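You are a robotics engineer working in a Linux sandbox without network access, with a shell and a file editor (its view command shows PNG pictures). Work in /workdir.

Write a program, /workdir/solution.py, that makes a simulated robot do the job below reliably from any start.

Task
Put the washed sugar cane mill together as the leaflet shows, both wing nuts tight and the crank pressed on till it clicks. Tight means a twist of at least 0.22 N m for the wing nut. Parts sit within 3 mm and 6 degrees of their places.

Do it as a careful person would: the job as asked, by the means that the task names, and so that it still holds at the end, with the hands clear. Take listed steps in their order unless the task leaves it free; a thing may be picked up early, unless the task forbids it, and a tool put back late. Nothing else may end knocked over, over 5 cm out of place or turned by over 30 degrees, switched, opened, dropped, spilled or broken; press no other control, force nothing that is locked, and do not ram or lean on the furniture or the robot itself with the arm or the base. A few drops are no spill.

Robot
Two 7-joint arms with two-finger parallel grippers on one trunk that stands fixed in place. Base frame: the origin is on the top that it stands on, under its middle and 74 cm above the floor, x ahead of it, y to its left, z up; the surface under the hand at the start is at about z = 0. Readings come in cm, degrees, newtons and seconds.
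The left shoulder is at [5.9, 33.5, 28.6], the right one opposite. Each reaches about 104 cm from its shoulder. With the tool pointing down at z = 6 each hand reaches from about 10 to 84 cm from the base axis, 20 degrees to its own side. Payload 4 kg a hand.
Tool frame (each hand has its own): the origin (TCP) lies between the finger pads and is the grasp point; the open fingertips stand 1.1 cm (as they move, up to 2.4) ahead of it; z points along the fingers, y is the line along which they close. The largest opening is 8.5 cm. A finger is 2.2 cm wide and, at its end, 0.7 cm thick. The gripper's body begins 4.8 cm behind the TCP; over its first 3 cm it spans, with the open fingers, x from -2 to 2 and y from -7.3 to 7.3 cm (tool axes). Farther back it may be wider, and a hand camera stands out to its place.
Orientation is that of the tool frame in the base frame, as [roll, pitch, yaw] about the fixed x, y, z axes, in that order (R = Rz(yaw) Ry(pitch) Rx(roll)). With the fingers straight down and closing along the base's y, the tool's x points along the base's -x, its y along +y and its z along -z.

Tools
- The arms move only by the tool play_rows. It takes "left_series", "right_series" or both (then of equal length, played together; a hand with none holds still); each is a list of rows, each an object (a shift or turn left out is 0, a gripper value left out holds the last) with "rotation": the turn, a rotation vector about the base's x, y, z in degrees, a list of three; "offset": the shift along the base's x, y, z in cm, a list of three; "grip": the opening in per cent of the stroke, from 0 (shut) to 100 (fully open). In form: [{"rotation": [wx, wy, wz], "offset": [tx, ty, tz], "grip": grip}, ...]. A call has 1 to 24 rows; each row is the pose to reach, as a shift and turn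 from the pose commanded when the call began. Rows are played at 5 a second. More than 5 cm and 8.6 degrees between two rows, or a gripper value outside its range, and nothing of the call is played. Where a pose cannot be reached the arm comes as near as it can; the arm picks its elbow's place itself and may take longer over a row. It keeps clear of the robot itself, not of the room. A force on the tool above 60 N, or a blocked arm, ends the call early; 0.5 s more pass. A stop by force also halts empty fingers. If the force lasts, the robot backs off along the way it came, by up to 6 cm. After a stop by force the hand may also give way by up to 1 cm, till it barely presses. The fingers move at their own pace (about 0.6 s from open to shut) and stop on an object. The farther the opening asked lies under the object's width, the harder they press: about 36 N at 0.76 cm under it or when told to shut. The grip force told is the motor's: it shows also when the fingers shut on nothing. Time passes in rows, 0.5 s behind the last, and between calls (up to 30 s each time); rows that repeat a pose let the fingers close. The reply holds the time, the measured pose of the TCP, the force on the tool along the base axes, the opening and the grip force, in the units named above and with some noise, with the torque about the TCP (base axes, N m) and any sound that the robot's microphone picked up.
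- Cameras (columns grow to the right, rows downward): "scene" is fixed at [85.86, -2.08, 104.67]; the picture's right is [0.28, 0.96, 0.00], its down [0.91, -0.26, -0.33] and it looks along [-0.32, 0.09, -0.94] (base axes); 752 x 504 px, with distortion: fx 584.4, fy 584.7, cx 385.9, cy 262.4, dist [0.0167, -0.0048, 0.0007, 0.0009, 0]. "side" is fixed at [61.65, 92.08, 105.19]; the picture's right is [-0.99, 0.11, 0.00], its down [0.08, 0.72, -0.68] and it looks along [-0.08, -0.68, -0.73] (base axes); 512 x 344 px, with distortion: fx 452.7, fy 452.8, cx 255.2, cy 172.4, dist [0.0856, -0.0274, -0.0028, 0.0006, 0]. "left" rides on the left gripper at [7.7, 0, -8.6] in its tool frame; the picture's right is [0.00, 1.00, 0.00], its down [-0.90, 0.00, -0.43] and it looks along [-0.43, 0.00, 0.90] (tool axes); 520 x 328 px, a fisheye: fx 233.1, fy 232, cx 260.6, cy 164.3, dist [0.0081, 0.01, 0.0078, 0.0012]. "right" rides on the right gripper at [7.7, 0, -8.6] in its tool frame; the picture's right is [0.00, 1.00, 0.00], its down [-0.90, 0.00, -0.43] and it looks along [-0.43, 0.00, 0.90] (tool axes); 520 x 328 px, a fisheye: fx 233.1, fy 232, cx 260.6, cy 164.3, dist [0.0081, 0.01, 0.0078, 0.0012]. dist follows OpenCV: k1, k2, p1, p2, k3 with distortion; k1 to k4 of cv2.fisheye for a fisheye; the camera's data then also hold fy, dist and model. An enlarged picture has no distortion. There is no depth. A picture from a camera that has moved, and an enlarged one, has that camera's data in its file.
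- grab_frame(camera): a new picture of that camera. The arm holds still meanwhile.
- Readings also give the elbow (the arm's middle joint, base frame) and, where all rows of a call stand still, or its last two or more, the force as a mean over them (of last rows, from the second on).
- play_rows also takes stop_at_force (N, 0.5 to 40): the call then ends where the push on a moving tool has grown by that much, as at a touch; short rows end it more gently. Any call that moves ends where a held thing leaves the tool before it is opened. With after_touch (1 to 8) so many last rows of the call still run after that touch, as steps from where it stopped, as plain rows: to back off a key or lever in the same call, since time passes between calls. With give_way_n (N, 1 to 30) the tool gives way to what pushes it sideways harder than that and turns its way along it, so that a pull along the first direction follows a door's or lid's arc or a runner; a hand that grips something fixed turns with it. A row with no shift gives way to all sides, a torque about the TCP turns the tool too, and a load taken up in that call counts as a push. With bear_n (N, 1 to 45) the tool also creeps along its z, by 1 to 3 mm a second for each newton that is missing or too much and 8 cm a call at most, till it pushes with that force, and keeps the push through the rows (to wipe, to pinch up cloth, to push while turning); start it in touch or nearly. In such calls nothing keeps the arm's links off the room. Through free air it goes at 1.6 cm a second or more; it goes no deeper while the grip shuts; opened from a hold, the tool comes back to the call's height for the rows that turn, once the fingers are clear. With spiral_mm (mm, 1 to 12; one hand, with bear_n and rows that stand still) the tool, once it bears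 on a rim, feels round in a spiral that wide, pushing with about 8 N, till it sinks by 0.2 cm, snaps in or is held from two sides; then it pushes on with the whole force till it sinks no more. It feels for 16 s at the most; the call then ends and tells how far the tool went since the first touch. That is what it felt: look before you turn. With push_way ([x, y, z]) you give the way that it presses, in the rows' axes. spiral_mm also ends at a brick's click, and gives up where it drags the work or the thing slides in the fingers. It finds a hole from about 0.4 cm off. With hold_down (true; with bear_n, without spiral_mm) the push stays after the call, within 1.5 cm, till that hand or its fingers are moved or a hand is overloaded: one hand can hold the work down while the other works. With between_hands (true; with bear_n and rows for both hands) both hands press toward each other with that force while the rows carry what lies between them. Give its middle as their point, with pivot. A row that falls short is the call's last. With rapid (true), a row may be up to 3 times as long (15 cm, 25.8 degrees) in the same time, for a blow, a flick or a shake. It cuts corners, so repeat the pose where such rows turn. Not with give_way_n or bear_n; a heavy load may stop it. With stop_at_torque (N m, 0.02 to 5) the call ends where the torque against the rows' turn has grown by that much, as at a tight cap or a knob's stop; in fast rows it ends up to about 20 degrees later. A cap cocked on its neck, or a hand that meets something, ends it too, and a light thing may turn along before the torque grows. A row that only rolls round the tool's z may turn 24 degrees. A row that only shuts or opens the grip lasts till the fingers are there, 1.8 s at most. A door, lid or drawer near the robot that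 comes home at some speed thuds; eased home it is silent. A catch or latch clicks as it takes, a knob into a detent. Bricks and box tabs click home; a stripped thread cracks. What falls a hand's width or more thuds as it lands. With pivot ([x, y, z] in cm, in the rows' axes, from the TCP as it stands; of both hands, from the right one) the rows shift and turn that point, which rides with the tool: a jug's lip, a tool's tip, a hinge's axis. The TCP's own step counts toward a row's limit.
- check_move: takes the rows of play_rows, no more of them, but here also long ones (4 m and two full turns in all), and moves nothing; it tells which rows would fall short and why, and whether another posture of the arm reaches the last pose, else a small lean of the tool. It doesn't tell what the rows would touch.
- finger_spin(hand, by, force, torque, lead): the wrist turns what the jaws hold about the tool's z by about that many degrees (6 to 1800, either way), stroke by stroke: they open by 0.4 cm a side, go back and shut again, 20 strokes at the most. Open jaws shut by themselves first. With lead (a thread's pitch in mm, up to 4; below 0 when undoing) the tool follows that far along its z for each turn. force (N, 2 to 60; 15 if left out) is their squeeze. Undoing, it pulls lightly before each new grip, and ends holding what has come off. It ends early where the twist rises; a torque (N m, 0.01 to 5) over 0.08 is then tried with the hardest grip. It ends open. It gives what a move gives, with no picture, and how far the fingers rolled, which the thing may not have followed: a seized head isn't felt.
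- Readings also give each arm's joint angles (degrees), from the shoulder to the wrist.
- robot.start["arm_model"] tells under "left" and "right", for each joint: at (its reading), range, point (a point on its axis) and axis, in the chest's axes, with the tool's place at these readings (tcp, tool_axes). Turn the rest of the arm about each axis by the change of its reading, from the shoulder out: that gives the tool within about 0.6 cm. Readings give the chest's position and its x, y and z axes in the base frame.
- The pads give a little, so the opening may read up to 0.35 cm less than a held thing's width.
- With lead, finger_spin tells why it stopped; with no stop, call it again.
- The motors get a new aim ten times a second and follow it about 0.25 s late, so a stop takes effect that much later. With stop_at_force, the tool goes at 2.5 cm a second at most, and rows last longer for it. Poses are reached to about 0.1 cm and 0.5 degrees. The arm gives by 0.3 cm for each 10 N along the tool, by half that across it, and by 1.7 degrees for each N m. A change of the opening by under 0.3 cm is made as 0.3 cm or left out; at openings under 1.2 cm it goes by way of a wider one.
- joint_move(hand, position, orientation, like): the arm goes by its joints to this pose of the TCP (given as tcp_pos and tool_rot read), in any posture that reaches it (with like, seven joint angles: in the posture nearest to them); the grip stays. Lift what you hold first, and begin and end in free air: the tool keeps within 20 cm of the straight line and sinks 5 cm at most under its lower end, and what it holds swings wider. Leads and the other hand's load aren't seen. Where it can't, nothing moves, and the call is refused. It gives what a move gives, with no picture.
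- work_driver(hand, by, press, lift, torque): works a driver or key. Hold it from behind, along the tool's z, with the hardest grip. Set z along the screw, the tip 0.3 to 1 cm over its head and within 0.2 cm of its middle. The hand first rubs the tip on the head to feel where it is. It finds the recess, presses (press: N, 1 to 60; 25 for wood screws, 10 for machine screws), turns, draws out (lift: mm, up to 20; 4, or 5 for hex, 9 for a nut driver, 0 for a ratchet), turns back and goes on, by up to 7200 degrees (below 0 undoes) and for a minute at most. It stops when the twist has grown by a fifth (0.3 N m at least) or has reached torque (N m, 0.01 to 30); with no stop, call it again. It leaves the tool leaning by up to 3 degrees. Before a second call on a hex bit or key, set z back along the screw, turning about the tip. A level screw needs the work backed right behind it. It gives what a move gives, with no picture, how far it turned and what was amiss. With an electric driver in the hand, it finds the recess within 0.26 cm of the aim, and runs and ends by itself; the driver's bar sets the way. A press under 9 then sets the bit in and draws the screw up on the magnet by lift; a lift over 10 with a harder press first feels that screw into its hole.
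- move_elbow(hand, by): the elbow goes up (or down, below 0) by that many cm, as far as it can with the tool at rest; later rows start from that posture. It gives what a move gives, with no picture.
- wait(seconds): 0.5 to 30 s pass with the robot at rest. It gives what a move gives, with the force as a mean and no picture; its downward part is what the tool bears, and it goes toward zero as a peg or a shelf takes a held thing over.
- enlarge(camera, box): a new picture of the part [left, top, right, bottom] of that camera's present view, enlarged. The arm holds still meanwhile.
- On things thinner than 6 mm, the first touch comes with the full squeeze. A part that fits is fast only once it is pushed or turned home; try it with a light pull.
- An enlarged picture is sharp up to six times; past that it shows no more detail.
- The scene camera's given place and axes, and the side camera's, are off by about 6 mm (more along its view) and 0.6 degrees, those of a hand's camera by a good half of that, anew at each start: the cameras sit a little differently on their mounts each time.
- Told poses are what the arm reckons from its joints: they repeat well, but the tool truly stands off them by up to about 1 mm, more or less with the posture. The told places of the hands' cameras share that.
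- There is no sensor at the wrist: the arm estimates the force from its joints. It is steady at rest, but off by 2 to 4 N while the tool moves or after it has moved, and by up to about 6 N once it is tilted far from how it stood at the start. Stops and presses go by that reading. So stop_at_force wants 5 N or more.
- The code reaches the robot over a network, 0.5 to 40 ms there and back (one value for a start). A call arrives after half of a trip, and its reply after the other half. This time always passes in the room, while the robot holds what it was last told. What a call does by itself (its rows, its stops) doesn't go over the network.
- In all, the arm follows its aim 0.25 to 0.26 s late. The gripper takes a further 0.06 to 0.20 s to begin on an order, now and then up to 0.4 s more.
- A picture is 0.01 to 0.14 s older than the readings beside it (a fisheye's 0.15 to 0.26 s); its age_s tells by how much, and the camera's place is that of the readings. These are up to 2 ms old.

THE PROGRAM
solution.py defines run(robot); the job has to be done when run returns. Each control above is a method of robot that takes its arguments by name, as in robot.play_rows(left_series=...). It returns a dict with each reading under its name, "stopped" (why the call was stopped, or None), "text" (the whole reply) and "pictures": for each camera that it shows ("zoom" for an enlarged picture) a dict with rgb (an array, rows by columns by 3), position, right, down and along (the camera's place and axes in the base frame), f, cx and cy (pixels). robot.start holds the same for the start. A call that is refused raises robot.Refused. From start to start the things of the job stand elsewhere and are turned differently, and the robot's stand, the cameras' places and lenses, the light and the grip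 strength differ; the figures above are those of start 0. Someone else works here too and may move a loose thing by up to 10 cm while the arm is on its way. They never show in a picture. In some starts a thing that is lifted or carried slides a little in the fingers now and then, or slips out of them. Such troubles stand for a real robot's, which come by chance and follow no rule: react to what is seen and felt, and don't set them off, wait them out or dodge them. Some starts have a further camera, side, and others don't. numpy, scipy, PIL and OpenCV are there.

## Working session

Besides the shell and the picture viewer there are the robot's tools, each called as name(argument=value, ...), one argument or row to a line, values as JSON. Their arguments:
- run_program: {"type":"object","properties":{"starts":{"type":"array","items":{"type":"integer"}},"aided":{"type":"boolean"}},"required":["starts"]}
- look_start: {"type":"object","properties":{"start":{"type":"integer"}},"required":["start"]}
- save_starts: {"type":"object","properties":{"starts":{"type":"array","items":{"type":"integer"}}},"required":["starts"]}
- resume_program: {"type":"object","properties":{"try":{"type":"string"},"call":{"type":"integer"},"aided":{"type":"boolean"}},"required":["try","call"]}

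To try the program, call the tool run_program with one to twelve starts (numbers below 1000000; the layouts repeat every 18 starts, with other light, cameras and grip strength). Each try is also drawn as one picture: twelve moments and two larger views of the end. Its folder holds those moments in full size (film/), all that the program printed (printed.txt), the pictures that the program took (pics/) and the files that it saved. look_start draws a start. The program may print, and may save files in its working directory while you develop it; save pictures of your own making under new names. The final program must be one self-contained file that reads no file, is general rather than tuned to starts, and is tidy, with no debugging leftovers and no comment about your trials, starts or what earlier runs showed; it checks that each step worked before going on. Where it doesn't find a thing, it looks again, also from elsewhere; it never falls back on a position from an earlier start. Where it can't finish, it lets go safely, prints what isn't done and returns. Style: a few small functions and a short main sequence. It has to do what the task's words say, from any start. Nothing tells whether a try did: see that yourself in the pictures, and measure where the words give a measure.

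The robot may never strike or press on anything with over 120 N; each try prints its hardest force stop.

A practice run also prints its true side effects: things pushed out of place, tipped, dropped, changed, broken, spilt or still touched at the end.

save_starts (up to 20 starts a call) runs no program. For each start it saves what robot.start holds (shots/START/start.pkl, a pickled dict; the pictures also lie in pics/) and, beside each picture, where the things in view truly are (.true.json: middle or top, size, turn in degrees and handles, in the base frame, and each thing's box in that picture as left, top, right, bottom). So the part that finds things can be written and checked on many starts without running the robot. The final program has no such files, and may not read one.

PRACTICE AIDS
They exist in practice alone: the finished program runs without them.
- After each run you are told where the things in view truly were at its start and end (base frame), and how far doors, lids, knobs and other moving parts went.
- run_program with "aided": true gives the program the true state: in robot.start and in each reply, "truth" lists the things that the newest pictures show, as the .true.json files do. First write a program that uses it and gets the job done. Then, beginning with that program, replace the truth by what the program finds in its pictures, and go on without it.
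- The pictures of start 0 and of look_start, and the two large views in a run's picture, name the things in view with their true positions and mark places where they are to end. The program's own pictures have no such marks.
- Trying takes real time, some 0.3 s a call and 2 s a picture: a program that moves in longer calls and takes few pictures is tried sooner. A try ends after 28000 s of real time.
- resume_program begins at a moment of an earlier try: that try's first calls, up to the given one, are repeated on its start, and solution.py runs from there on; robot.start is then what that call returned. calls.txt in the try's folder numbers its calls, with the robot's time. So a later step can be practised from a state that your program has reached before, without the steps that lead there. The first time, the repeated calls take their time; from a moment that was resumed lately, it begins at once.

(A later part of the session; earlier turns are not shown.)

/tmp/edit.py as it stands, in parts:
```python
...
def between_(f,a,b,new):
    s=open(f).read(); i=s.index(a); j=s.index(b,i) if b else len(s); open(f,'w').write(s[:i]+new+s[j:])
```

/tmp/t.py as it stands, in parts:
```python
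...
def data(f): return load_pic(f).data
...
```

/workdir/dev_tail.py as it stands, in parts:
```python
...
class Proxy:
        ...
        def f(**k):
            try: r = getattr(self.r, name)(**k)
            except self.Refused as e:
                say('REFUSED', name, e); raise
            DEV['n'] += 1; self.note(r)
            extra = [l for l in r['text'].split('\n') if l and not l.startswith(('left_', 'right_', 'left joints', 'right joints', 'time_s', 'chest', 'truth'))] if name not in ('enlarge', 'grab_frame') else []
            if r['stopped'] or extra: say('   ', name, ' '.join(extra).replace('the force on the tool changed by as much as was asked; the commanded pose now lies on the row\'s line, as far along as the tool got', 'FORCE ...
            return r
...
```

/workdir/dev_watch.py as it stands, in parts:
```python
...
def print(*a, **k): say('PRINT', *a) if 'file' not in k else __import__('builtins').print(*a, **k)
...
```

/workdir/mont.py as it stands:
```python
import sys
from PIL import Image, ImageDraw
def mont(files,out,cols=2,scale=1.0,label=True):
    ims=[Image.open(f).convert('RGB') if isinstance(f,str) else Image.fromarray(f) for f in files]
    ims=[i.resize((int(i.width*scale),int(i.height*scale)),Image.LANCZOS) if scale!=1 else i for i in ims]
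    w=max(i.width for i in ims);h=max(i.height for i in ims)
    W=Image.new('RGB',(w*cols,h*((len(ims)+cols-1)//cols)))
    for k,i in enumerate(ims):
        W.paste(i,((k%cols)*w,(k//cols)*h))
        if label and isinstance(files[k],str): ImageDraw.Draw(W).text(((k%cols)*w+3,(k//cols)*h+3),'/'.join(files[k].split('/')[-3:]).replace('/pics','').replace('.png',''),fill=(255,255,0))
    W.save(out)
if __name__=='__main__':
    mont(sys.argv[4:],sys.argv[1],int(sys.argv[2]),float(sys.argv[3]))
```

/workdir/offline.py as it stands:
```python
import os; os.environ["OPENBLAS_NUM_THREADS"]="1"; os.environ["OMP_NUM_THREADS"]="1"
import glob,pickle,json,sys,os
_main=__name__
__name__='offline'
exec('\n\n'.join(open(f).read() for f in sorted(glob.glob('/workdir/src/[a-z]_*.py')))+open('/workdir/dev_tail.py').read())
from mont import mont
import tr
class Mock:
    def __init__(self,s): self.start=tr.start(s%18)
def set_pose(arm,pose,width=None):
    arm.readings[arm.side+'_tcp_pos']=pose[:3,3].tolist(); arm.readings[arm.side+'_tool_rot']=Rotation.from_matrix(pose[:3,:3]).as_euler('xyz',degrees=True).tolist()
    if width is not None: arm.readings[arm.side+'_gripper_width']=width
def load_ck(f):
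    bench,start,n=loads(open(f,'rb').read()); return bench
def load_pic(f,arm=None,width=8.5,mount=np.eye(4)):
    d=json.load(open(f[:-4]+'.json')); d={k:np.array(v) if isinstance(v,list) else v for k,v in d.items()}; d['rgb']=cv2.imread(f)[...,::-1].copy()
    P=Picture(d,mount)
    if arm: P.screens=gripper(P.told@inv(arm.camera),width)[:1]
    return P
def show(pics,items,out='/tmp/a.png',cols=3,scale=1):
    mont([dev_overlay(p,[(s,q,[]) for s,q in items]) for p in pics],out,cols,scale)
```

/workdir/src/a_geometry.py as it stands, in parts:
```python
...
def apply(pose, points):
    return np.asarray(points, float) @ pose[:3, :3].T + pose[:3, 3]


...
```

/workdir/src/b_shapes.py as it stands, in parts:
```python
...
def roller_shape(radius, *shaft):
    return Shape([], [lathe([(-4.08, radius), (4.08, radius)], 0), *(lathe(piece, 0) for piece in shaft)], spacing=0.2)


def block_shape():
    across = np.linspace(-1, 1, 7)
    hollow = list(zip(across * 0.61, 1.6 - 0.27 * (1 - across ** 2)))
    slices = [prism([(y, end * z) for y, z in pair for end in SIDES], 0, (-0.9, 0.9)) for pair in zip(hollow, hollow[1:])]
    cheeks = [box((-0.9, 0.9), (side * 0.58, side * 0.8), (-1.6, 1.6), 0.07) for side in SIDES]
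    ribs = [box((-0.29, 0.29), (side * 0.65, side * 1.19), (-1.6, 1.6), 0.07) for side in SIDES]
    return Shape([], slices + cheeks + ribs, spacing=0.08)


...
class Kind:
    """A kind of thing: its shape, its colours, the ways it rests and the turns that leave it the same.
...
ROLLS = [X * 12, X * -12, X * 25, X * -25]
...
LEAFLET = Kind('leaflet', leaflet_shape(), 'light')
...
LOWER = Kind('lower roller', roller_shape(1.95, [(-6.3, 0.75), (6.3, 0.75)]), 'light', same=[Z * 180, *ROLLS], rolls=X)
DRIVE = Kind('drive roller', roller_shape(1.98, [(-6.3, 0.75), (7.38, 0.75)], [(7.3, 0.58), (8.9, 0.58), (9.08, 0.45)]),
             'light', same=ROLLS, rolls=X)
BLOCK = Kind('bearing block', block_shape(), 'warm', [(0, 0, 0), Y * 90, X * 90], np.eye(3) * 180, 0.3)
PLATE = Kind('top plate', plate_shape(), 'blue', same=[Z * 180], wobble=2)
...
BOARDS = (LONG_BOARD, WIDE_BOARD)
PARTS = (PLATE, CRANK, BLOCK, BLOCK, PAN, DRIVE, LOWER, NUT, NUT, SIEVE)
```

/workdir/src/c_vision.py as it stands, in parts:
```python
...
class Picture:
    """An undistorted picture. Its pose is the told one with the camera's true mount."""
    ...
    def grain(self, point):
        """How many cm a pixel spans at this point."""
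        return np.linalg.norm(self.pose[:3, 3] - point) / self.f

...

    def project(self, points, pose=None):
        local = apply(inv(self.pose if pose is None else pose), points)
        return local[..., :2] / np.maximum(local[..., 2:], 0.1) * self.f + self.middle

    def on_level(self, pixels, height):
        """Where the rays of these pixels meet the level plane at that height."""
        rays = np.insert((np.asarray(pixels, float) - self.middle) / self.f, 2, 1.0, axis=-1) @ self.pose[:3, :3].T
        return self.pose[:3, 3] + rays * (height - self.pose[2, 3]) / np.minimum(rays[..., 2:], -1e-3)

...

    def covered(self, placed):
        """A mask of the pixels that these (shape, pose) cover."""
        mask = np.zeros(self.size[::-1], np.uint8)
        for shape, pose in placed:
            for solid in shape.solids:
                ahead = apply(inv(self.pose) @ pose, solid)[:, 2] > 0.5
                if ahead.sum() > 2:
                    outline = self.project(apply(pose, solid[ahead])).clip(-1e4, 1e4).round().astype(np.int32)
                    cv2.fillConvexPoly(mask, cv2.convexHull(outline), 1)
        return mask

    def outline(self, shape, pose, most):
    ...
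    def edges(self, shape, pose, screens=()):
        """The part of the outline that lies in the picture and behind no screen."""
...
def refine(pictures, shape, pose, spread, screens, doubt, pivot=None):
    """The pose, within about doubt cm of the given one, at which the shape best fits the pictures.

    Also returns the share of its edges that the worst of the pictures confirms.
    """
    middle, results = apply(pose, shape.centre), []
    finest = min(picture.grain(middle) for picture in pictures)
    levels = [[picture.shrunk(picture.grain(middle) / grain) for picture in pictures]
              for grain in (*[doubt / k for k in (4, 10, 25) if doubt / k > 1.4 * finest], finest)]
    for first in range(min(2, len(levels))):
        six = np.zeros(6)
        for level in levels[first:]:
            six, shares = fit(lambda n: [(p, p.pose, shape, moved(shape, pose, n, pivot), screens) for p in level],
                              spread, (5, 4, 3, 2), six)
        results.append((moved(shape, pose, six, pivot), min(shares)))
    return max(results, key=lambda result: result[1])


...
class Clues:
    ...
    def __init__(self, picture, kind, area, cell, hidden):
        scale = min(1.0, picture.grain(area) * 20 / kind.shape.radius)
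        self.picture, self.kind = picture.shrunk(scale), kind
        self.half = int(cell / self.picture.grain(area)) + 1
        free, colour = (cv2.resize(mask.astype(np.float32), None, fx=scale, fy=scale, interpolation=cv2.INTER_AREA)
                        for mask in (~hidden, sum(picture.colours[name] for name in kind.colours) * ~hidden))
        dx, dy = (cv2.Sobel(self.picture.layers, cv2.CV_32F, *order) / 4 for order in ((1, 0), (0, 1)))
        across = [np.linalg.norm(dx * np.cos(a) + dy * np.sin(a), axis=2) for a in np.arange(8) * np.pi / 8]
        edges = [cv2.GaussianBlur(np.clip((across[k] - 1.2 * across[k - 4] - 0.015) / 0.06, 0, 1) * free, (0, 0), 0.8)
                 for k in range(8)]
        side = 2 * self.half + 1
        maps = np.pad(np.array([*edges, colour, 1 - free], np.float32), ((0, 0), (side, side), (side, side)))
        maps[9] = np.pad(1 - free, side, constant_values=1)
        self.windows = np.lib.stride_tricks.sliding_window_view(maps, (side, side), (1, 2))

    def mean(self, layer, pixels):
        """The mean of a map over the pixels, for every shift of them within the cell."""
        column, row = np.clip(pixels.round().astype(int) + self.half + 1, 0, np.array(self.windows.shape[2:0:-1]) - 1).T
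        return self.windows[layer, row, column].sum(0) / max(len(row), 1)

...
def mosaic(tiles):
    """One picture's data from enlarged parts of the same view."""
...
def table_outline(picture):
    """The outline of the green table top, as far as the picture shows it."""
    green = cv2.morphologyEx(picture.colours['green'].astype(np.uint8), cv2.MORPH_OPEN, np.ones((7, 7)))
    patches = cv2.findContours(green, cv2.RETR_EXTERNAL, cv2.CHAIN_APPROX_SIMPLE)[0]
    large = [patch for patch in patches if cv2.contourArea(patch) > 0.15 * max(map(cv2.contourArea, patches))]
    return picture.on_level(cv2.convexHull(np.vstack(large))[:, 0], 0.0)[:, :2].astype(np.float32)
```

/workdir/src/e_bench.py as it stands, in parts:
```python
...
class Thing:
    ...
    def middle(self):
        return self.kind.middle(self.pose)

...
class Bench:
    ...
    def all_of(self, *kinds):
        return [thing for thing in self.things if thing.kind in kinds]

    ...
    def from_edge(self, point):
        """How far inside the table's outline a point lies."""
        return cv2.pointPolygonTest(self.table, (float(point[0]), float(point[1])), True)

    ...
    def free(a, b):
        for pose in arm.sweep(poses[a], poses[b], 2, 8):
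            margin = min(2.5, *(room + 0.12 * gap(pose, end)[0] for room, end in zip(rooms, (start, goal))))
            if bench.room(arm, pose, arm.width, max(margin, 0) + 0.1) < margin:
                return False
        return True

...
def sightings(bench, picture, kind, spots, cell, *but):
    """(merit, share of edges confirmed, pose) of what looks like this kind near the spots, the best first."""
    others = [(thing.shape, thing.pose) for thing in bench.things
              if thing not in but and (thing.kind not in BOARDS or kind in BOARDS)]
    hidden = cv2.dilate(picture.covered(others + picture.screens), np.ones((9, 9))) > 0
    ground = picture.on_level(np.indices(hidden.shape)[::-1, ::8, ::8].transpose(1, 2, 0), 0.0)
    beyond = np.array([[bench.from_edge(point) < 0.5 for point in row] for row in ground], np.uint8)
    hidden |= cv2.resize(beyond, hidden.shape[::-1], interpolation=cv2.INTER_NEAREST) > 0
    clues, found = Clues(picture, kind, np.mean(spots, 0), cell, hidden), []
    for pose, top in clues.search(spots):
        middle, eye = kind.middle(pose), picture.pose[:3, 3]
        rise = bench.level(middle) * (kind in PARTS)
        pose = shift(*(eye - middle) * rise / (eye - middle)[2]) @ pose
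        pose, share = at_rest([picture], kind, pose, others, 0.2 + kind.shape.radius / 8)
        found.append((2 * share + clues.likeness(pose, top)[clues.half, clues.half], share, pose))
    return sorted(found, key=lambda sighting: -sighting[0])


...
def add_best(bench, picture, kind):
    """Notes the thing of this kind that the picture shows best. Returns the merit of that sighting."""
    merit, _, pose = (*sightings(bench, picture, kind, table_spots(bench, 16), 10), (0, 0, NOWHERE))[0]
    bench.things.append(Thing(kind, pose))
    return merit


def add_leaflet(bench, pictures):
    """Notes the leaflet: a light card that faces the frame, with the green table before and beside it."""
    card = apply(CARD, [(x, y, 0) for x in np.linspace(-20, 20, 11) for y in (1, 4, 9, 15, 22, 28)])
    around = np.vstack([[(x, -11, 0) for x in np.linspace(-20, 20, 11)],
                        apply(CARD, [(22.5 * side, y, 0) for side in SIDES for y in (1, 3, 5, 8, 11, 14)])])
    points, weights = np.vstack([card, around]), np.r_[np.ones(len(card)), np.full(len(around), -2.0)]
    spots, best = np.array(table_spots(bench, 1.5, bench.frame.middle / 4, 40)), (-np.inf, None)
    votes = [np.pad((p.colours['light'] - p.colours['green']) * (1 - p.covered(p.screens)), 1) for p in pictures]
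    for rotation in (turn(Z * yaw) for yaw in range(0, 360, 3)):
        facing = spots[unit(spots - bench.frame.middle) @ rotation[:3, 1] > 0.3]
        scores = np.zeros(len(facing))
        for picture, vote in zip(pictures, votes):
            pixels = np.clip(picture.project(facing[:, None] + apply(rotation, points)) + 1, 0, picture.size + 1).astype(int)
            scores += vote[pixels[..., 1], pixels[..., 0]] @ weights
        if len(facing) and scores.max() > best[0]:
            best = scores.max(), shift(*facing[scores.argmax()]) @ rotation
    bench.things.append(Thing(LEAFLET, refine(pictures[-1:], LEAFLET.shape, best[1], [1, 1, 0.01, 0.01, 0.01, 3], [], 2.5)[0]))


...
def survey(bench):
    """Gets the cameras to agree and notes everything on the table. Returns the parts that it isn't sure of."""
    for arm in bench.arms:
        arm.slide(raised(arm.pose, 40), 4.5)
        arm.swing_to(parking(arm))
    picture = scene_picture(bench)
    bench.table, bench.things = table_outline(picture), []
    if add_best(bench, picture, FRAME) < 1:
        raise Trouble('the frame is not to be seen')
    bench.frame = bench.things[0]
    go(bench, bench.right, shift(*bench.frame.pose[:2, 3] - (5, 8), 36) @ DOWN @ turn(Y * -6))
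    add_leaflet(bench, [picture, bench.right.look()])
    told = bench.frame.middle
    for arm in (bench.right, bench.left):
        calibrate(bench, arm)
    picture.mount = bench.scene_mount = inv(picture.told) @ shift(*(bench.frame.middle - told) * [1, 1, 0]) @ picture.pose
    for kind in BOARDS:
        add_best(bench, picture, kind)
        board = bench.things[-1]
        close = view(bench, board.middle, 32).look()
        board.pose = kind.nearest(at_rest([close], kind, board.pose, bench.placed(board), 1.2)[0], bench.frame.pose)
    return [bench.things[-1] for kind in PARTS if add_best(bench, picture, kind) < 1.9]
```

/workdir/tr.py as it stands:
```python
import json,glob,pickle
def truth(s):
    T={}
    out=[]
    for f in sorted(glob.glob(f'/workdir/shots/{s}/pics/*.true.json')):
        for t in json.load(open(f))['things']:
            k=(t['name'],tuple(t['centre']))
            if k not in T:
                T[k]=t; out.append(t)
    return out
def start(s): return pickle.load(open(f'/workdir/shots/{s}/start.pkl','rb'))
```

View /tmp/s48.png

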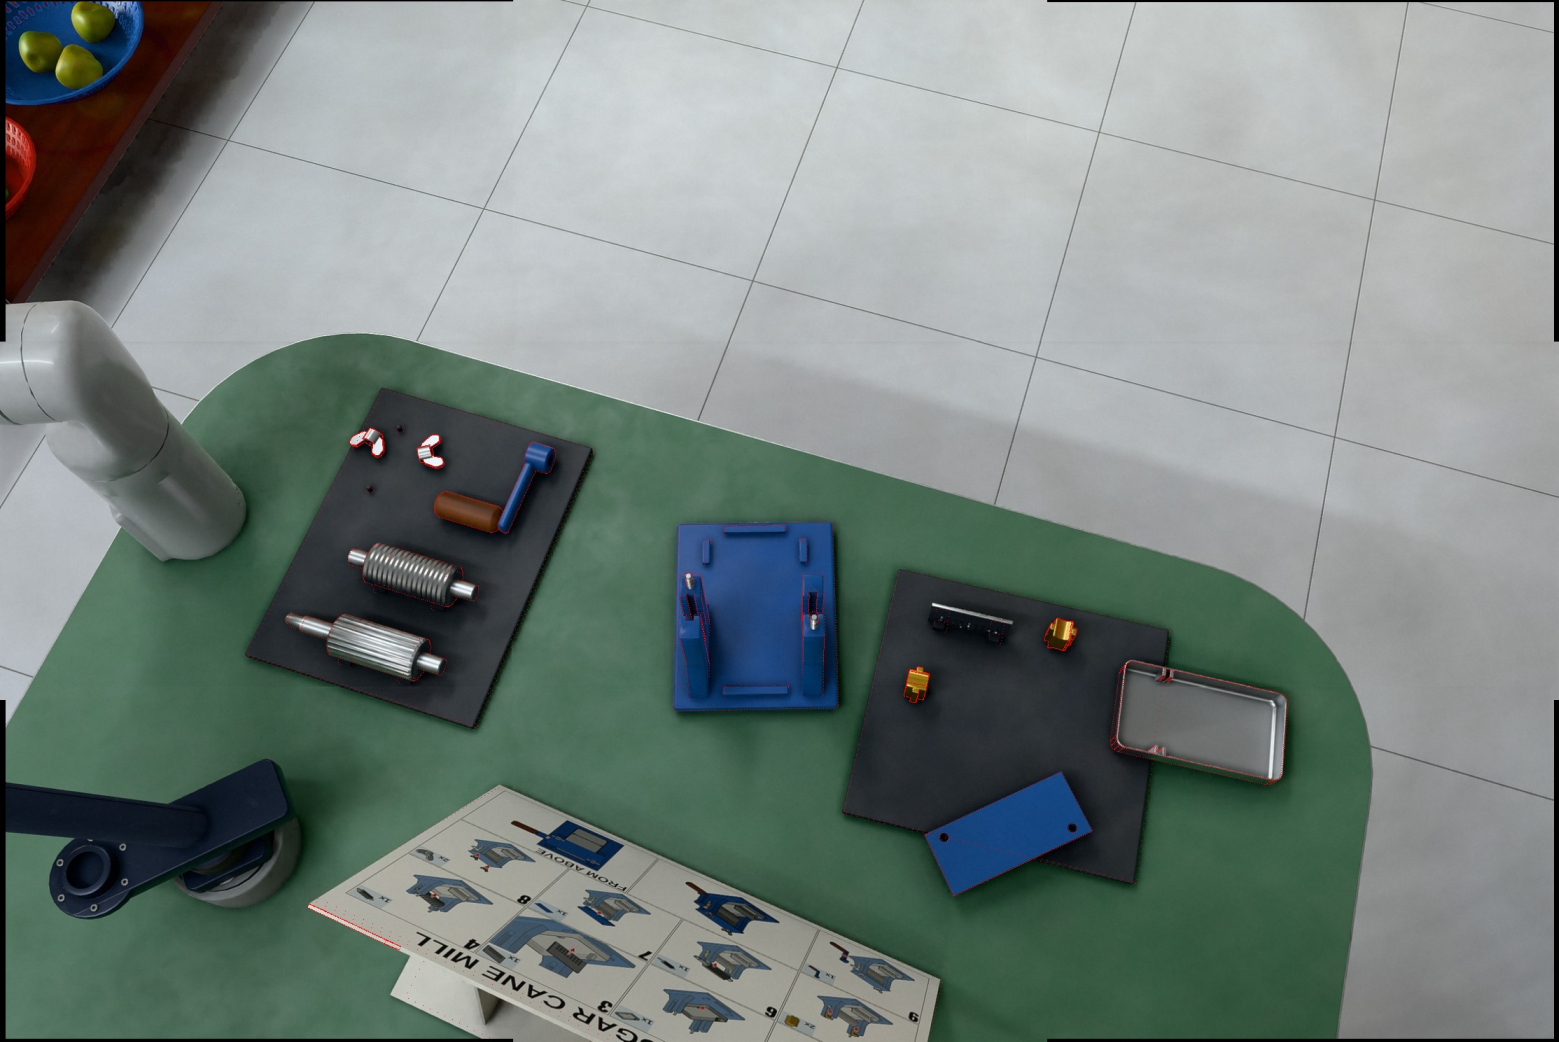

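View /tmp/s51.png

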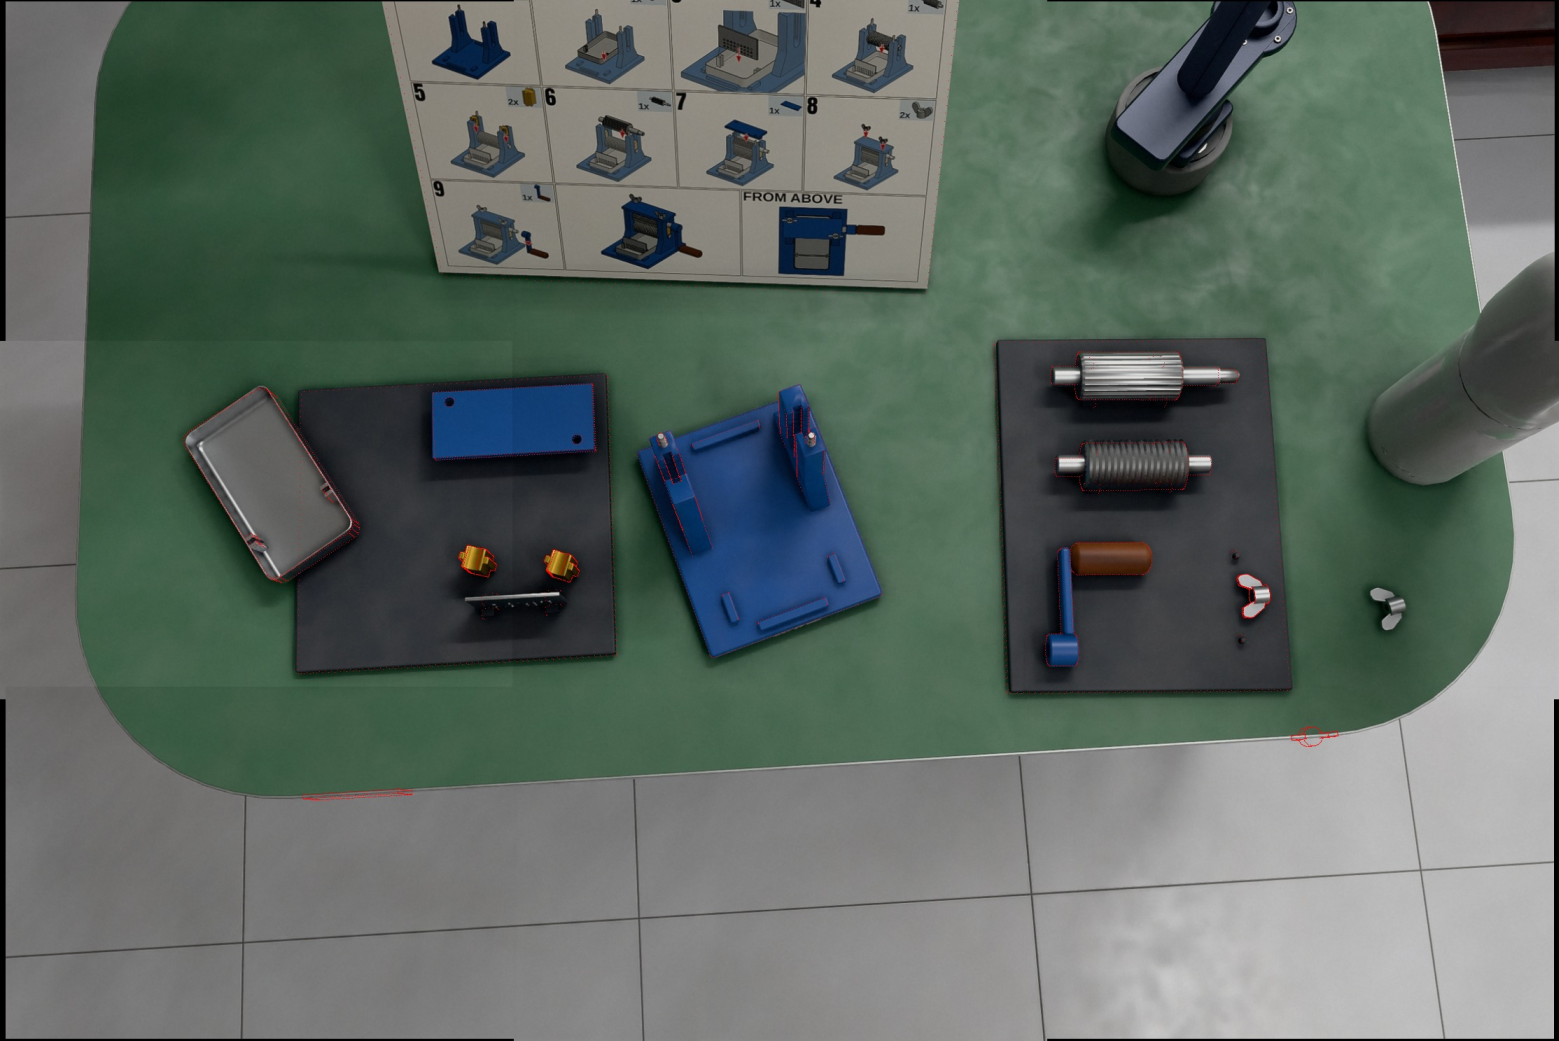

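```bash
cd /workdir; ls runs/*/ck_*survey.pkl | awk -F/ '{printf "%s ", $2}'; echo; grep -h "leaflet" runs/03*/log.txt | grep -v final | cut -c1-120; ls runs/031_start48/pics/*.true.json 2>/dev/null | head -3; cat runs/031_start48/pics/007_zoom.json; cat t_cal.py | head -30; ls shots | tr '\n' ' '; du -sh runs; df -h . | tail -1
```

```text
012_start24 014_start4 029_start36 029_start37 029_start38 030_start39 030_start40 030_start42 030_start43 030_start44 030_start45 030_start46 030_start47 031_start48 031_start49 031_start50 031_start51 031_start52 031_start54 031_start55 
[19 26s] leaflet err [-0.21, 0.45, -0.16] yaw 130.5/131.0 tilt 0.0/0 (call 19)
[19 25s] leaflet err [-0.03, 0.04, -0.16] yaw 90.2/91.0 tilt 0.0/0 (call 19)
[19 27s] leaflet err [-0.06, -0.63, -0.16] yaw 78.4/79.0 tilt 0.0/0 (call 19)
[56 72s] leaflet err [0.0, -0.65, -0.16] yaw 78.4/79.0 tilt 0.0/0 (call 56)
[19 28s] leaflet err [0.05, -0.44, -0.16] yaw 127.5/128.0 tilt 0.0/0 (call 19)
[19 29s] leaflet err [0.24, 0.04, -0.16] yaw 93.1/93.0 tilt 0.0/0 (call 19)
[19 25s] leaflet err [-0.21, -0.37, -0.16] yaw 89.7/90.0 tilt 0.0/0 (call 19)
[19 23s] leaflet err [-0.04, -0.39, -0.16] yaw 134.7/134.0 tilt 0.0/0 (call 19)
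[19 29s] leaflet err [0.56, -0.07, -0.16] yaw 132.8/133.0 tilt 0.0/0 (call 19)
[19 27s] leaflet err [-0.23, 0.23, -0.16] yaw 131.4/131.0 tilt 0.0/0 (call 19)
[17 26s] leaflet err [0.21, 0.0, -0.16] yaw 129.3/129.0 tilt 0.0/0 (call 17)
[17 34s] leaflet err [-0.27, 0.12, -0.16] yaw 137.4/138.0 tilt 0.0/0 (call 17)
[17 27s] leaflet err [0.07, -0.56, -0.16] yaw 87.8/88.0 tilt 0.0/0 (call 17)
[17 24s] leaflet err [0.21, 0.15, -0.16] yaw 129.5/130.0 tilt 0.0/0 (call 17)
[17 34s] leaflet err [-0.45, 0.27, -0.16] yaw 80.5/80.0 tilt 0.0/0 (call 17)
[17 35s] leaflet err [-0.52, 0.57, -0.16] yaw 143.5/144.0 tilt 0.0/0 (call 17)
[17 26s] leaflet err [-0.1, 0.08, -0.16] yaw 131.3/131.0 tilt 0.0/0 (call 17)
[17 33s] leaflet err [0.46, 0.79, -0.16] yaw 86.3/87.0 tilt 0.0/0 (call 17)
[17 25s] leaflet err [-0.88, 0.09, -0.16] yaw 129.6/129.0 tilt 0.0/0 (call 17)
{"position": [33.02, -39.74, 114.17], "right": [0.8864, -0.4629, 0.0], "down": [-0.4219, -0.808, -0.4112], "along": [0.1903, 0.3645, -0.9115], "f": 1834.4, "cx": 1136.3, "cy": 772.1, "age_s": 0.061}exec(open('/workdir/offline.py').read())
import re,time
from scipy.optimize import least_squares
SP=np.array([2, 2, 0.01, 0.01, 0.01, 2, 0.4, 0.4, 0.6, 0.4, 0.4, 0.4])
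def joint(pictures,rough,scales,numbers=0.0):
    for scale in scales:
        small = [picture.shrunk(scale) for picture in pictures]
        numbers, shares = fit(lambda n: [(p, p.told @ nudge(n[6:]), FRAME.shape, moved(FRAME.shape, rough, n[:6]), []) for p in small], SP, (5, 4, 3, 2), numbers)
    return numbers,shares
for run in sys.argv[1:]:
    run=glob.glob(f'runs/*_start{run}')[-1] if '_' not in run else 'runs/'+run
    s=int(run.split('start')[1]); b=load_ck(f'benches/{s%18}.pkl'); b.things=[b.frame]; true=flat(b.frame.pose)
    fs=sorted(glob.glob(run+'/pics/*_zoom.png'))
    for k in (10,14):
        if s==41 and k==14: continue
        pictures=[load_pic(f) for f in fs[k:k+4]]
        out=[]
        for sig,sc in ((1.5,(0.08,0.15,0.3,0.6)),(2.5,(0.08,0.15,0.3,0.6)),(2.5,(0.05,0.1,0.2,0.4,0.6)),(4,(0.05,0.1,0.2,0.4,0.6))):
          row=[]
          for a in range(5):
            start=shift(*sig*np.array([np.cos(a*1.26+s),np.sin(a*1.26+s)]),0)@true@turn(Z*(a-2))
            row.append(min(joint(pictures,start,sc)[1]))
          out.append(row)
        out=np.array(out); print(run[5:],k,out.max().round(2),(out>out.max()-0.04).sum(1),np.sort(out[out<=out.max()-0.04])[::-1][:2].round(2),flush=True)
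0 1 10 11 12 13 14 15 16 17 2 3 4 5 6 7 8 9 3.8G	runs
/dev/vda        252G  5.4G   76G   7% /
```

```bash
cd /workdir; cat > t_parts.py <<'EOF'
exec(open('/workdir/offline.py').read())
import time,resource
NAMES={'frame':'blue mill frame','leaflet':'cane mill leaflet','wide board':'wide dark parts board','long board':'long dark parts board','juice pan':'juice pan','sieve':'sieve plate','lower roller':'grooved lower roller','drive roller':'fluted drive roller','bearing block':'brass bearing block','top plate':'blue top plate','wing nut':'wing nut','crank':'mill crank'}
for run in sys.argv[1:]:
    run=glob.glob(f'runs/*_start{run}')[-1]; s=int(run.split('start')[1]); T=tr.truth(s%18)
    ck=glob.glob(run+'/ck_*survey.pkl')
    if not ck: continue
    b=load_ck(ck[0]); b.things=b.things[:4]
    fs=[f for f in sorted(glob.glob(run+'/pics/*_zoom.png')) if json.load(open(f[:-4]+'.json'))['position'][2]>80][:9]
    P=Picture(mosaic([load_pic(f).data for f in fs]),b.scene_mount,b.fixtures)
    b.table=table_outline(P)
    out=[]; t0=time.time()
    _s=sightings
    def sightings(*a):
        global last
        last=_s(*a); return last
    for kind in PARTS:
        m=add_best(b,P,kind); th=b.things[-1]
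        c=[t for t in T if t['name']==NAMES[kind.name]]
        err=lambda p: min([np.linalg.norm((kind.middle(p)-t['centre'])[:2]) for t in c]+[99])
        wrong=max([x[0] for x in last if err(x[2])>2]+[0])
        out.append(f"{kind.name.split()[-1][:5]} {'BAD ' if err(th.pose)>1.5 else ''}{m:.1f}/{wrong:.1f}")
    sightings=_s
    print(s,' '.join(out),f'{time.time()-t0:.0f}s',resource.getrusage(resource.RUSAGE_SELF).ru_maxrss//1024,'MB',flush=True)
EOF
(timeout 570 python3 t_parts.py 36 37 38 39 40 42 43 44 45 > /tmp/o1 2>&1 &  timeout 570 python3 t_parts.py 46 47 48 49 50 51 52 54 55 > /tmp/o2 2>&1; wait); cat /tmp/o1 /tmp/o2; for s in 0 1 2 3 4 5 6 7 8 9 10 11 12 13 14 15 16 17; do python3 -c "
import tr
print($s,[(t['centre'][2],t['tilt']) for t in tr.truth($s) if 'sieve' in t['name']],end=' ')"; done
```

```text
36 plate 2.7/0.8 crank 3.0/1.4 block 2.9/0.0 block 2.6/0.0 pan 2.4/0.0 rolle 2.4/2.1 rolle 1.6/1.0 nut 2.8/0.0 nut 2.7/0.0 sieve 2.6/1.2 43s 695 MB
37 plate 3.2/1.1 crank 3.3/1.5 block 2.9/0.0 block 2.7/0.0 pan 2.4/0.0 rolle 2.5/2.0 rolle 1.6/1.3 nut 2.7/0.0 nut 2.3/0.0 sieve 2.4/0.9 38s 735 MB
38 plate 2.8/0.0 crank 3.3/1.6 block 2.8/0.0 block 2.7/0.0 pan 2.4/0.0 rolle 2.6/2.0 rolle 1.5/1.0 nut 3.0/0.0 nut 3.0/0.0 sieve 2.5/1.0 32s 763 MB
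39 plate 3.0/1.8 crank 3.2/1.7 block 2.8/0.0 block 2.8/0.0 pan 2.6/0.0 rolle 2.8/1.6 rolle 2.1/0.7 nut 3.0/0.0 nut 2.5/1.1 sieve 2.5/1.4 38s 763 MB
40 plate 3.3/1.4 crank 3.3/1.5 block 2.9/0.0 block 2.3/0.0 pan 2.3/0.0 rolle 2.4/2.0 rolle 2.1/1.1 nut 3.0/0.0 nut 3.0/0.0 sieve 2.4/1.4 32s 885 MB
42 plate 2.8/1.3 crank 3.1/1.4 block 2.7/0.0 block 2.6/0.0 pan 2.8/0.0 rolle 2.3/1.4 rolle 2.2/0.8 nut 2.6/0.0 nut 2.6/0.0 sieve 2.5/1.2 32s 885 MB
43 plate 3.0/0.7 crank 3.2/1.6 block 3.0/0.0 block 2.8/0.0 pan 2.2/0.0 rolle 2.3/1.9 rolle 1.9/0.9 nut 2.9/0.0 nut 2.8/0.0 sieve 2.5/1.5 46s 885 MB
44 plate 3.2/1.3 crank 3.2/1.5 block 2.9/0.0 block 2.9/0.0 pan 2.4/0.0 rolle 2.3/1.7 rolle 2.3/1.1 nut 3.0/0.0 nut 2.9/0.0 sieve 2.6/1.2 28s 885 MB
45 plate 3.3/0.8 crank 3.2/1.8 block 3.0/0.0 block 2.9/0.0 pan 2.5/0.0 rolle 2.2/1.9 rolle 2.4/1.1 nut 2.7/0.0 nut 2.7/0.0 sieve 2.6/1.7 39s 885 MB
46 plate 3.1/0.9 crank 3.1/1.5 block 3.1/0.0 block 2.6/0.0 pan 2.4/1.1 rolle 2.3/1.9 rolle 2.1/1.0 nut 2.7/0.0 nut 2.6/0.0 sieve 2.4/1.1 43s 623 MB
47 plate 3.3/0.0 crank 3.1/1.3 block 3.1/0.0 block 2.9/0.0 pan 2.7/0.0 rolle 2.6/1.2 rolle 2.3/1.1 nut 2.7/0.0 nut 2.7/0.0 sieve 2.5/1.0 34s 662 MB
48 plate 3.1/0.0 crank 3.2/1.6 block 2.8/0.0 block 2.6/0.0 pan 2.4/0.0 rolle 2.6/2.2 rolle 2.4/1.2 nut 2.8/0.0 nut 2.7/0.0 sieve BAD 2.9/2.9 33s 680 MB
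49 plate 3.1/2.0 crank 3.0/1.5 block 3.0/0.0 block 2.7/0.0 pan 2.5/0.0 rolle 2.2/1.7 rolle 2.0/0.0 nut 2.9/0.0 nut 2.8/0.0 sieve 2.5/1.1 40s 723 MB
50 plate 2.7/1.4 crank 3.2/1.8 block 2.9/0.0 block 2.7/0.0 pan 2.3/0.0 rolle 2.7/2.1 rolle 2.1/1.1 nut 2.6/0.0 nut 2.6/0.0 sieve 2.5/1.6 37s 869 MB
51 plate 3.0/1.5 crank 3.2/1.4 block 2.8/0.0 block 2.8/0.0 pan 2.2/0.0 rolle 1.9/1.9 rolle 1.7/0.9 nut 2.8/0.0 nut 1.2/0.0 sieve 2.4/0.9 38s 869 MB
52 plate 2.4/1.5 crank 2.8/1.4 block 2.9/0.0 block 2.6/0.0 pan 2.6/0.0 rolle 2.0/1.5 rolle 2.0/0.6 nut 2.9/0.0 nut 2.8/0.0 sieve 2.5/1.0 42s 869 MB
54 plate 2.9/1.7 crank 3.1/1.5 block 2.9/0.0 block 2.7/0.0 pan 2.3/0.0 rolle 2.4/1.3 rolle 2.3/1.1 nut 2.8/0.0 nut 2.7/0.0 sieve 2.5/1.8 41s 869 MB
55 plate 3.2/0.0 crank 3.3/1.4 block 2.9/0.0 block 2.6/0.0 pan 2.6/0.0 rolle 2.3/1.9 rolle 1.4/1.0 nut 2.7/0.0 nut 2.6/1.5 sieve 2.8/2.3 33s 972 MB
0 [(2.9, 0)] 1 [(2.9, 0)] 2 [(2.9, 0)] 3 [(2.9, 0)] 4 [(2.9, 0)] 5 [(2.9, 0)] 6 [(2.9, 0)] 7 [(2.9, 0)] 8 [(2.9, 0)] 9 [(2.9, 0)] 10 [(2.9, 0)] 11 [(2.9, 0)] 12 [(2.9, 0)] 13 [(2.9, 0)] 14 [(2.9, 0)] 15 [(2.9, 0)] 16 [(2.9, 0)] 17 [(2.9, 0)] 
```

```bash
cd /workdir; cat /tmp/edit.py; cat > /tmp/e1.py <<'EOF'
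exec(open('/tmp/edit.py').read())
c='/workdir/src/c_vision.py'
between_(c,"        self.rgb = cv2.GaussianBlur","    def grain(",'''
    @property
    def pose(self):
        return self.told @ self.mount

    def channels(self):
        return (cv2.GaussianBlur(channel.astype(np.float32), (0, 0), 0.8) for channel in cv2.split(self.data['rgb']))

    @functools.cached_property
    def layers(self):
        """Brightness and two hues, in which edges show alike."""
        red, green, blue = self.channels()
        total = red + green + blue
        return cv2.merge([np.sqrt(total / 3 + 4) * 0.1, *((hue - green) * 1.5 / (total + 40) for hue in (blue, red))])

    @functools.cached_property
    def colours(self):
        """A mask for each class of colour."""
        red, green, blue = (channel + 12 for channel in self.channels())
        masks = {'blue': (blue > 1.2 * green) & (blue > 1.55 * red), 'warm': (red > 1.4 * blue) & (red > green),
                 'green': (green > 1.03 * np.maximum(red, blue)) & (green ** 2 > 1.3 * red * blue)}
        grey = ~(masks['blue'] | masks['warm'] | masks['green'])
        table = np.median(green[masks['green']]) if masks['green'].mean() > 0.02 else 130
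        light = np.clip((green / table - 0.65) / 0.25, 0, 1).astype(np.float16)
        return {**masks, 'light': grey * light, 'dark': grey * (1 - light)}

''')
EOF
sed -n '/def between_/,$p' /tmp/edit.py
```

```text
def sub(f,a,b):
    s=open(f).read(); assert s.count(a)==1,(f,a,s.count(a)); open(f,'w').write(s.replace(a,b))
def between_(f,a,b,new):
    s=open(f).read(); i=s.index(a); j=s.index(b,i) if b else len(s); open(f,'w').write(s[:i]+new+s[j:])
def between_(f,a,b,new):
    s=open(f).read(); i=s.index(a); j=s.index(b,i) if b else len(s); open(f,'w').write(s[:i]+new+s[j:])
```

```bash
cd /workdir; cp -r src /tmp/src_031; cat >> /tmp/e1.py <<'EOF'
sub(c,"    def project(self, points, pose=None):",'''    def cropped(self, points, margin):
        """The part of the picture that reaches by margin pixels beyond these points."""
        pixels = self.project(points)
        left, top = np.clip(pixels.min(0) - margin, 0, self.size - 100).astype(int)
        right, bottom = np.clip(pixels.max(0) + margin, (left + 100, top + 100), self.size).astype(int)
        rgb, (cx, cy) = self.data['rgb'][top:bottom, left:right], self.middle - (left, top)
        return Picture({**self.data, 'rgb': rgb, 'cx': cx, 'cy': cy}, self.mount, self.screens)

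    def project(self, points, pose=None):''')
sub(c,'''    middle, results = apply(pose, shape.centre), []
''','''    middle, results = apply(pose, shape.centre), []
    pictures = [picture.cropped(apply(pose, shape.corners), (2 + 4 * doubt) / picture.grain(middle)) for picture in pictures]
''')
sub(c,'''    def covered(self, placed):
        """A mask of the pixels that these (shape, pose) cover."""
''','''    def covered(self, placed, margin=0):
        """A mask of the pixels that these (shape, pose) cover, wider by margin pixels."""
''')
sub(c,'''                    cv2.fillConvexPoly(mask, cv2.convexHull(outline), 1)
        return mask
''','''                    cv2.fillConvexPoly(mask, cv2.convexHull(outline), 1)
        return cv2.dilate(mask, np.ones((2 * int(margin) + 1,) * 2)) > 0
''')
between_(c,"        free, colour = (cv2.resize","    def mean(",'''        free, colour = (cv2.resize(mask.astype(np.float32), None, fx=scale, fy=scale, interpolation=cv2.INTER_AREA)
                        for mask in (~hidden, sum(picture.colours[name] for name in kind.colours) * ~hidden))
        dx, dy = (cv2.Sobel(self.picture.layers, cv2.CV_32F, *order, scale=0.25) for order in ((1, 0), (0, 1)))
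        side = 2 * self.half + 1
        maps = np.zeros((10, *np.add(free.shape, 2 * side)), np.float32)
        maps[9] = 1
        inner = maps[:, side:-side, side:-side]
        inner[8], inner[9] = colour, 1 - free
        for k, angle in enumerate(np.arange(8, dtype=np.float32) * np.pi / 8):
            across, along = (np.linalg.norm(dx * np.cos(a) + dy * np.sin(a), axis=2) for a in (angle, angle + np.pi / 2))
            inner[k] = cv2.GaussianBlur(np.clip((across - 1.2 * along - 0.015) / 0.06, 0, 1) * free, (0, 0), 0.8)
        self.windows = np.lib.stride_tricks.sliding_window_view(maps, (side, side), (1, 2))

''')
e='/workdir/src/e_bench.py'
between_(e,"    hidden = cv2.dilate(picture.covered(others","    clues, found = Clues",'''    leaflet = [(thing.shape, thing.pose) for thing in bench.all_of(LEAFLET)]
    hidden = picture.covered(others + picture.screens, 4) | picture.covered(leaflet, 2.5 / picture.grain(spots[0]))
    ground = picture.on_level(np.mgrid[:picture.size[0]:8, :picture.size[1]:8].T, 0.0)
    beyond = np.array([[bench.from_edge(point) < 2 for point in row] for row in ground], np.uint8)
    hidden |= cv2.resize(beyond, picture.size, interpolation=cv2.INTER_NEAREST) > 0
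''')
sub(e,"(1 - p.covered(p.screens))","~p.covered(p.screens)")
sub(e,'''    for kind in BOARDS:
        add_best''','''    bench.table = table_outline(picture)
    for kind in BOARDS:
        add_best''')
b='/workdir/src/b_shapes.py'
sub(b,'''def block_shape():''','''def drive_shape():
    """The long end of the shaft tells this roller from the other, so its edges count more."""
    shape = roller_shape(1.98, [(-6.3, 0.75), (7.38, 0.75)], [(7.3, 0.58), (8.9, 0.58), (9.08, 0.45)])
    shape.edges[shape.edges[:, 0] > 6.6, -1] *= 4
    return shape


def block_shape():''')
between_(b,"DRIVE = Kind(","BLOCK = Kind(","DRIVE = Kind('drive roller', drive_shape(), 'light', same=ROLLS, rolls=X)\n")
EOF
python3 /tmp/e1.py; grep -n "\.rgb\b" src/*.py dev_*.py | head; (timeout 570 python3 t_parts.py 36 37 38 39 40 42 43 44 45 > /tmp/o1 2>&1 &  timeout 570 python3 t_parts.py 46 47 48 49 50 51 52 54 55 > /tmp/o2 2>&1; wait); cat /tmp/o1 /tmp/o2
```

```text
36 plate 2.7/0.8 crank 3.0/1.4 block 2.9/0.0 block 2.7/0.0 pan 2.4/0.0 rolle 2.5/1.7 rolle 1.6/1.0 nut 2.8/0.0 nut 2.7/0.0 sieve 2.6/1.1 23s 378 MB
37 plate 3.2/1.1 crank 3.3/1.5 block 2.9/0.0 block 2.7/0.0 pan 2.4/0.0 rolle 2.5/1.7 rolle 1.7/1.1 nut 2.7/0.0 nut 2.3/0.0 sieve 2.4/0.9 24s 396 MB
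38 plate 2.8/0.0 crank 3.3/1.6 block 2.8/0.0 block 2.7/0.0 pan 2.4/0.0 rolle 2.5/1.7 rolle 1.5/1.0 nut 3.0/0.0 nut 3.0/0.0 sieve 2.5/1.1 20s 425 MB
39 plate 3.0/1.8 crank 3.2/1.6 block 2.8/0.0 block 2.8/0.0 pan 2.6/0.0 rolle 2.6/1.4 rolle 2.1/0.3 nut 3.0/0.0 nut 2.5/0.0 sieve 2.5/1.1 24s 425 MB
40 plate 3.3/1.4 crank 3.3/1.5 block 2.9/0.0 block 2.3/0.0 pan 2.3/0.0 rolle 2.4/1.5 rolle 2.1/1.1 nut 3.0/0.0 nut 3.0/0.0 sieve 2.4/1.4 18s 467 MB
42 plate 2.8/1.3 crank 3.1/1.4 block 2.7/0.0 block 2.6/0.0 pan 2.8/0.0 rolle 2.3/1.7 rolle 2.2/0.9 nut 2.6/0.0 nut 2.6/0.0 sieve 2.5/1.2 19s 467 MB
43 plate 3.0/0.6 crank 3.2/1.6 block 3.0/0.0 block 2.9/0.0 pan 2.2/0.0 rolle 2.2/1.6 rolle 1.9/0.9 nut 2.9/0.0 nut 2.8/0.0 sieve 2.5/1.5 21s 467 MB
44 plate 3.2/1.3 crank 3.2/1.5 block 2.9/0.0 block 2.9/0.0 pan 2.4/0.0 rolle 2.3/1.6 rolle 2.3/1.1 nut 3.0/0.0 nut 2.9/0.0 sieve 2.6/1.2 18s 471 MB
45 plate 3.3/0.8 crank 3.2/1.8 block 3.0/0.0 block 2.9/0.0 pan 2.5/0.0 rolle 2.1/1.5 rolle 2.4/1.1 nut 2.7/0.0 nut 2.7/0.0 sieve 2.6/0.5 20s 471 MB
46 plate 3.1/1.3 crank 3.1/1.5 block 3.1/0.0 block 2.6/0.0 pan 2.4/1.2 rolle 1.9/1.4 rolle 2.0/1.0 nut 2.7/0.0 nut 2.6/0.0 sieve 2.4/1.1 27s 338 MB
47 plate 3.3/0.0 crank 3.1/1.3 block 3.1/0.0 block 2.9/0.0 pan 2.7/0.0 rolle 2.5/1.5 rolle 2.3/1.1 nut 2.7/0.0 nut 2.7/0.0 sieve 2.5/1.0 25s 358 MB
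48 plate 3.1/0.0 crank 3.2/1.6 block 2.8/0.0 block 2.6/0.0 pan 2.4/0.0 rolle 2.4/1.8 rolle 2.4/1.2 nut 2.8/0.0 nut 2.7/0.0 sieve 2.4/0.0 17s 377 MB
49 plate 3.1/2.0 crank 3.0/1.5 block 3.0/0.0 block 2.7/0.0 pan 2.5/0.0 rolle 2.1/1.3 rolle 2.0/0.0 nut 2.9/0.0 nut 2.8/0.0 sieve 2.5/1.1 22s 391 MB
50 plate 2.7/1.4 crank 3.2/1.8 block 2.9/0.0 block 2.7/0.0 pan 2.3/0.0 rolle 2.5/1.8 rolle 2.1/1.1 nut 2.6/0.0 nut 2.6/0.0 sieve 2.5/0.9 21s 464 MB
51 plate 3.0/1.5 crank 3.2/1.4 block 2.8/0.0 block 2.8/0.0 pan 2.2/0.0 rolle 2.0/1.5 rolle 1.7/0.9 nut 2.8/0.0 nut 1.2/0.0 sieve 2.4/0.9 21s 464 MB
52 plate 2.4/1.5 crank 2.8/1.4 block 2.9/0.0 block 2.6/0.0 pan 2.6/0.0 rolle 2.0/1.4 rolle 2.0/0.6 nut 2.9/0.0 nut 2.8/0.0 sieve 2.5/0.9 22s 464 MB
54 plate 2.8/1.7 crank 3.1/1.5 block 2.9/0.0 block 2.7/0.0 pan 2.3/0.0 rolle 2.3/1.5 rolle 2.3/1.1 nut 2.8/0.0 nut 2.7/0.0 sieve 2.5/1.2 19s 464 MB
55 plate 3.2/0.0 crank 3.3/1.5 block 2.9/0.0 block 2.6/0.0 pan 2.6/0.0 rolle 2.2/1.6 rolle 1.4/1.0 nut 2.7/0.0 nut 2.6/1.3 sieve 2.8/1.6 16s 500 MB
```

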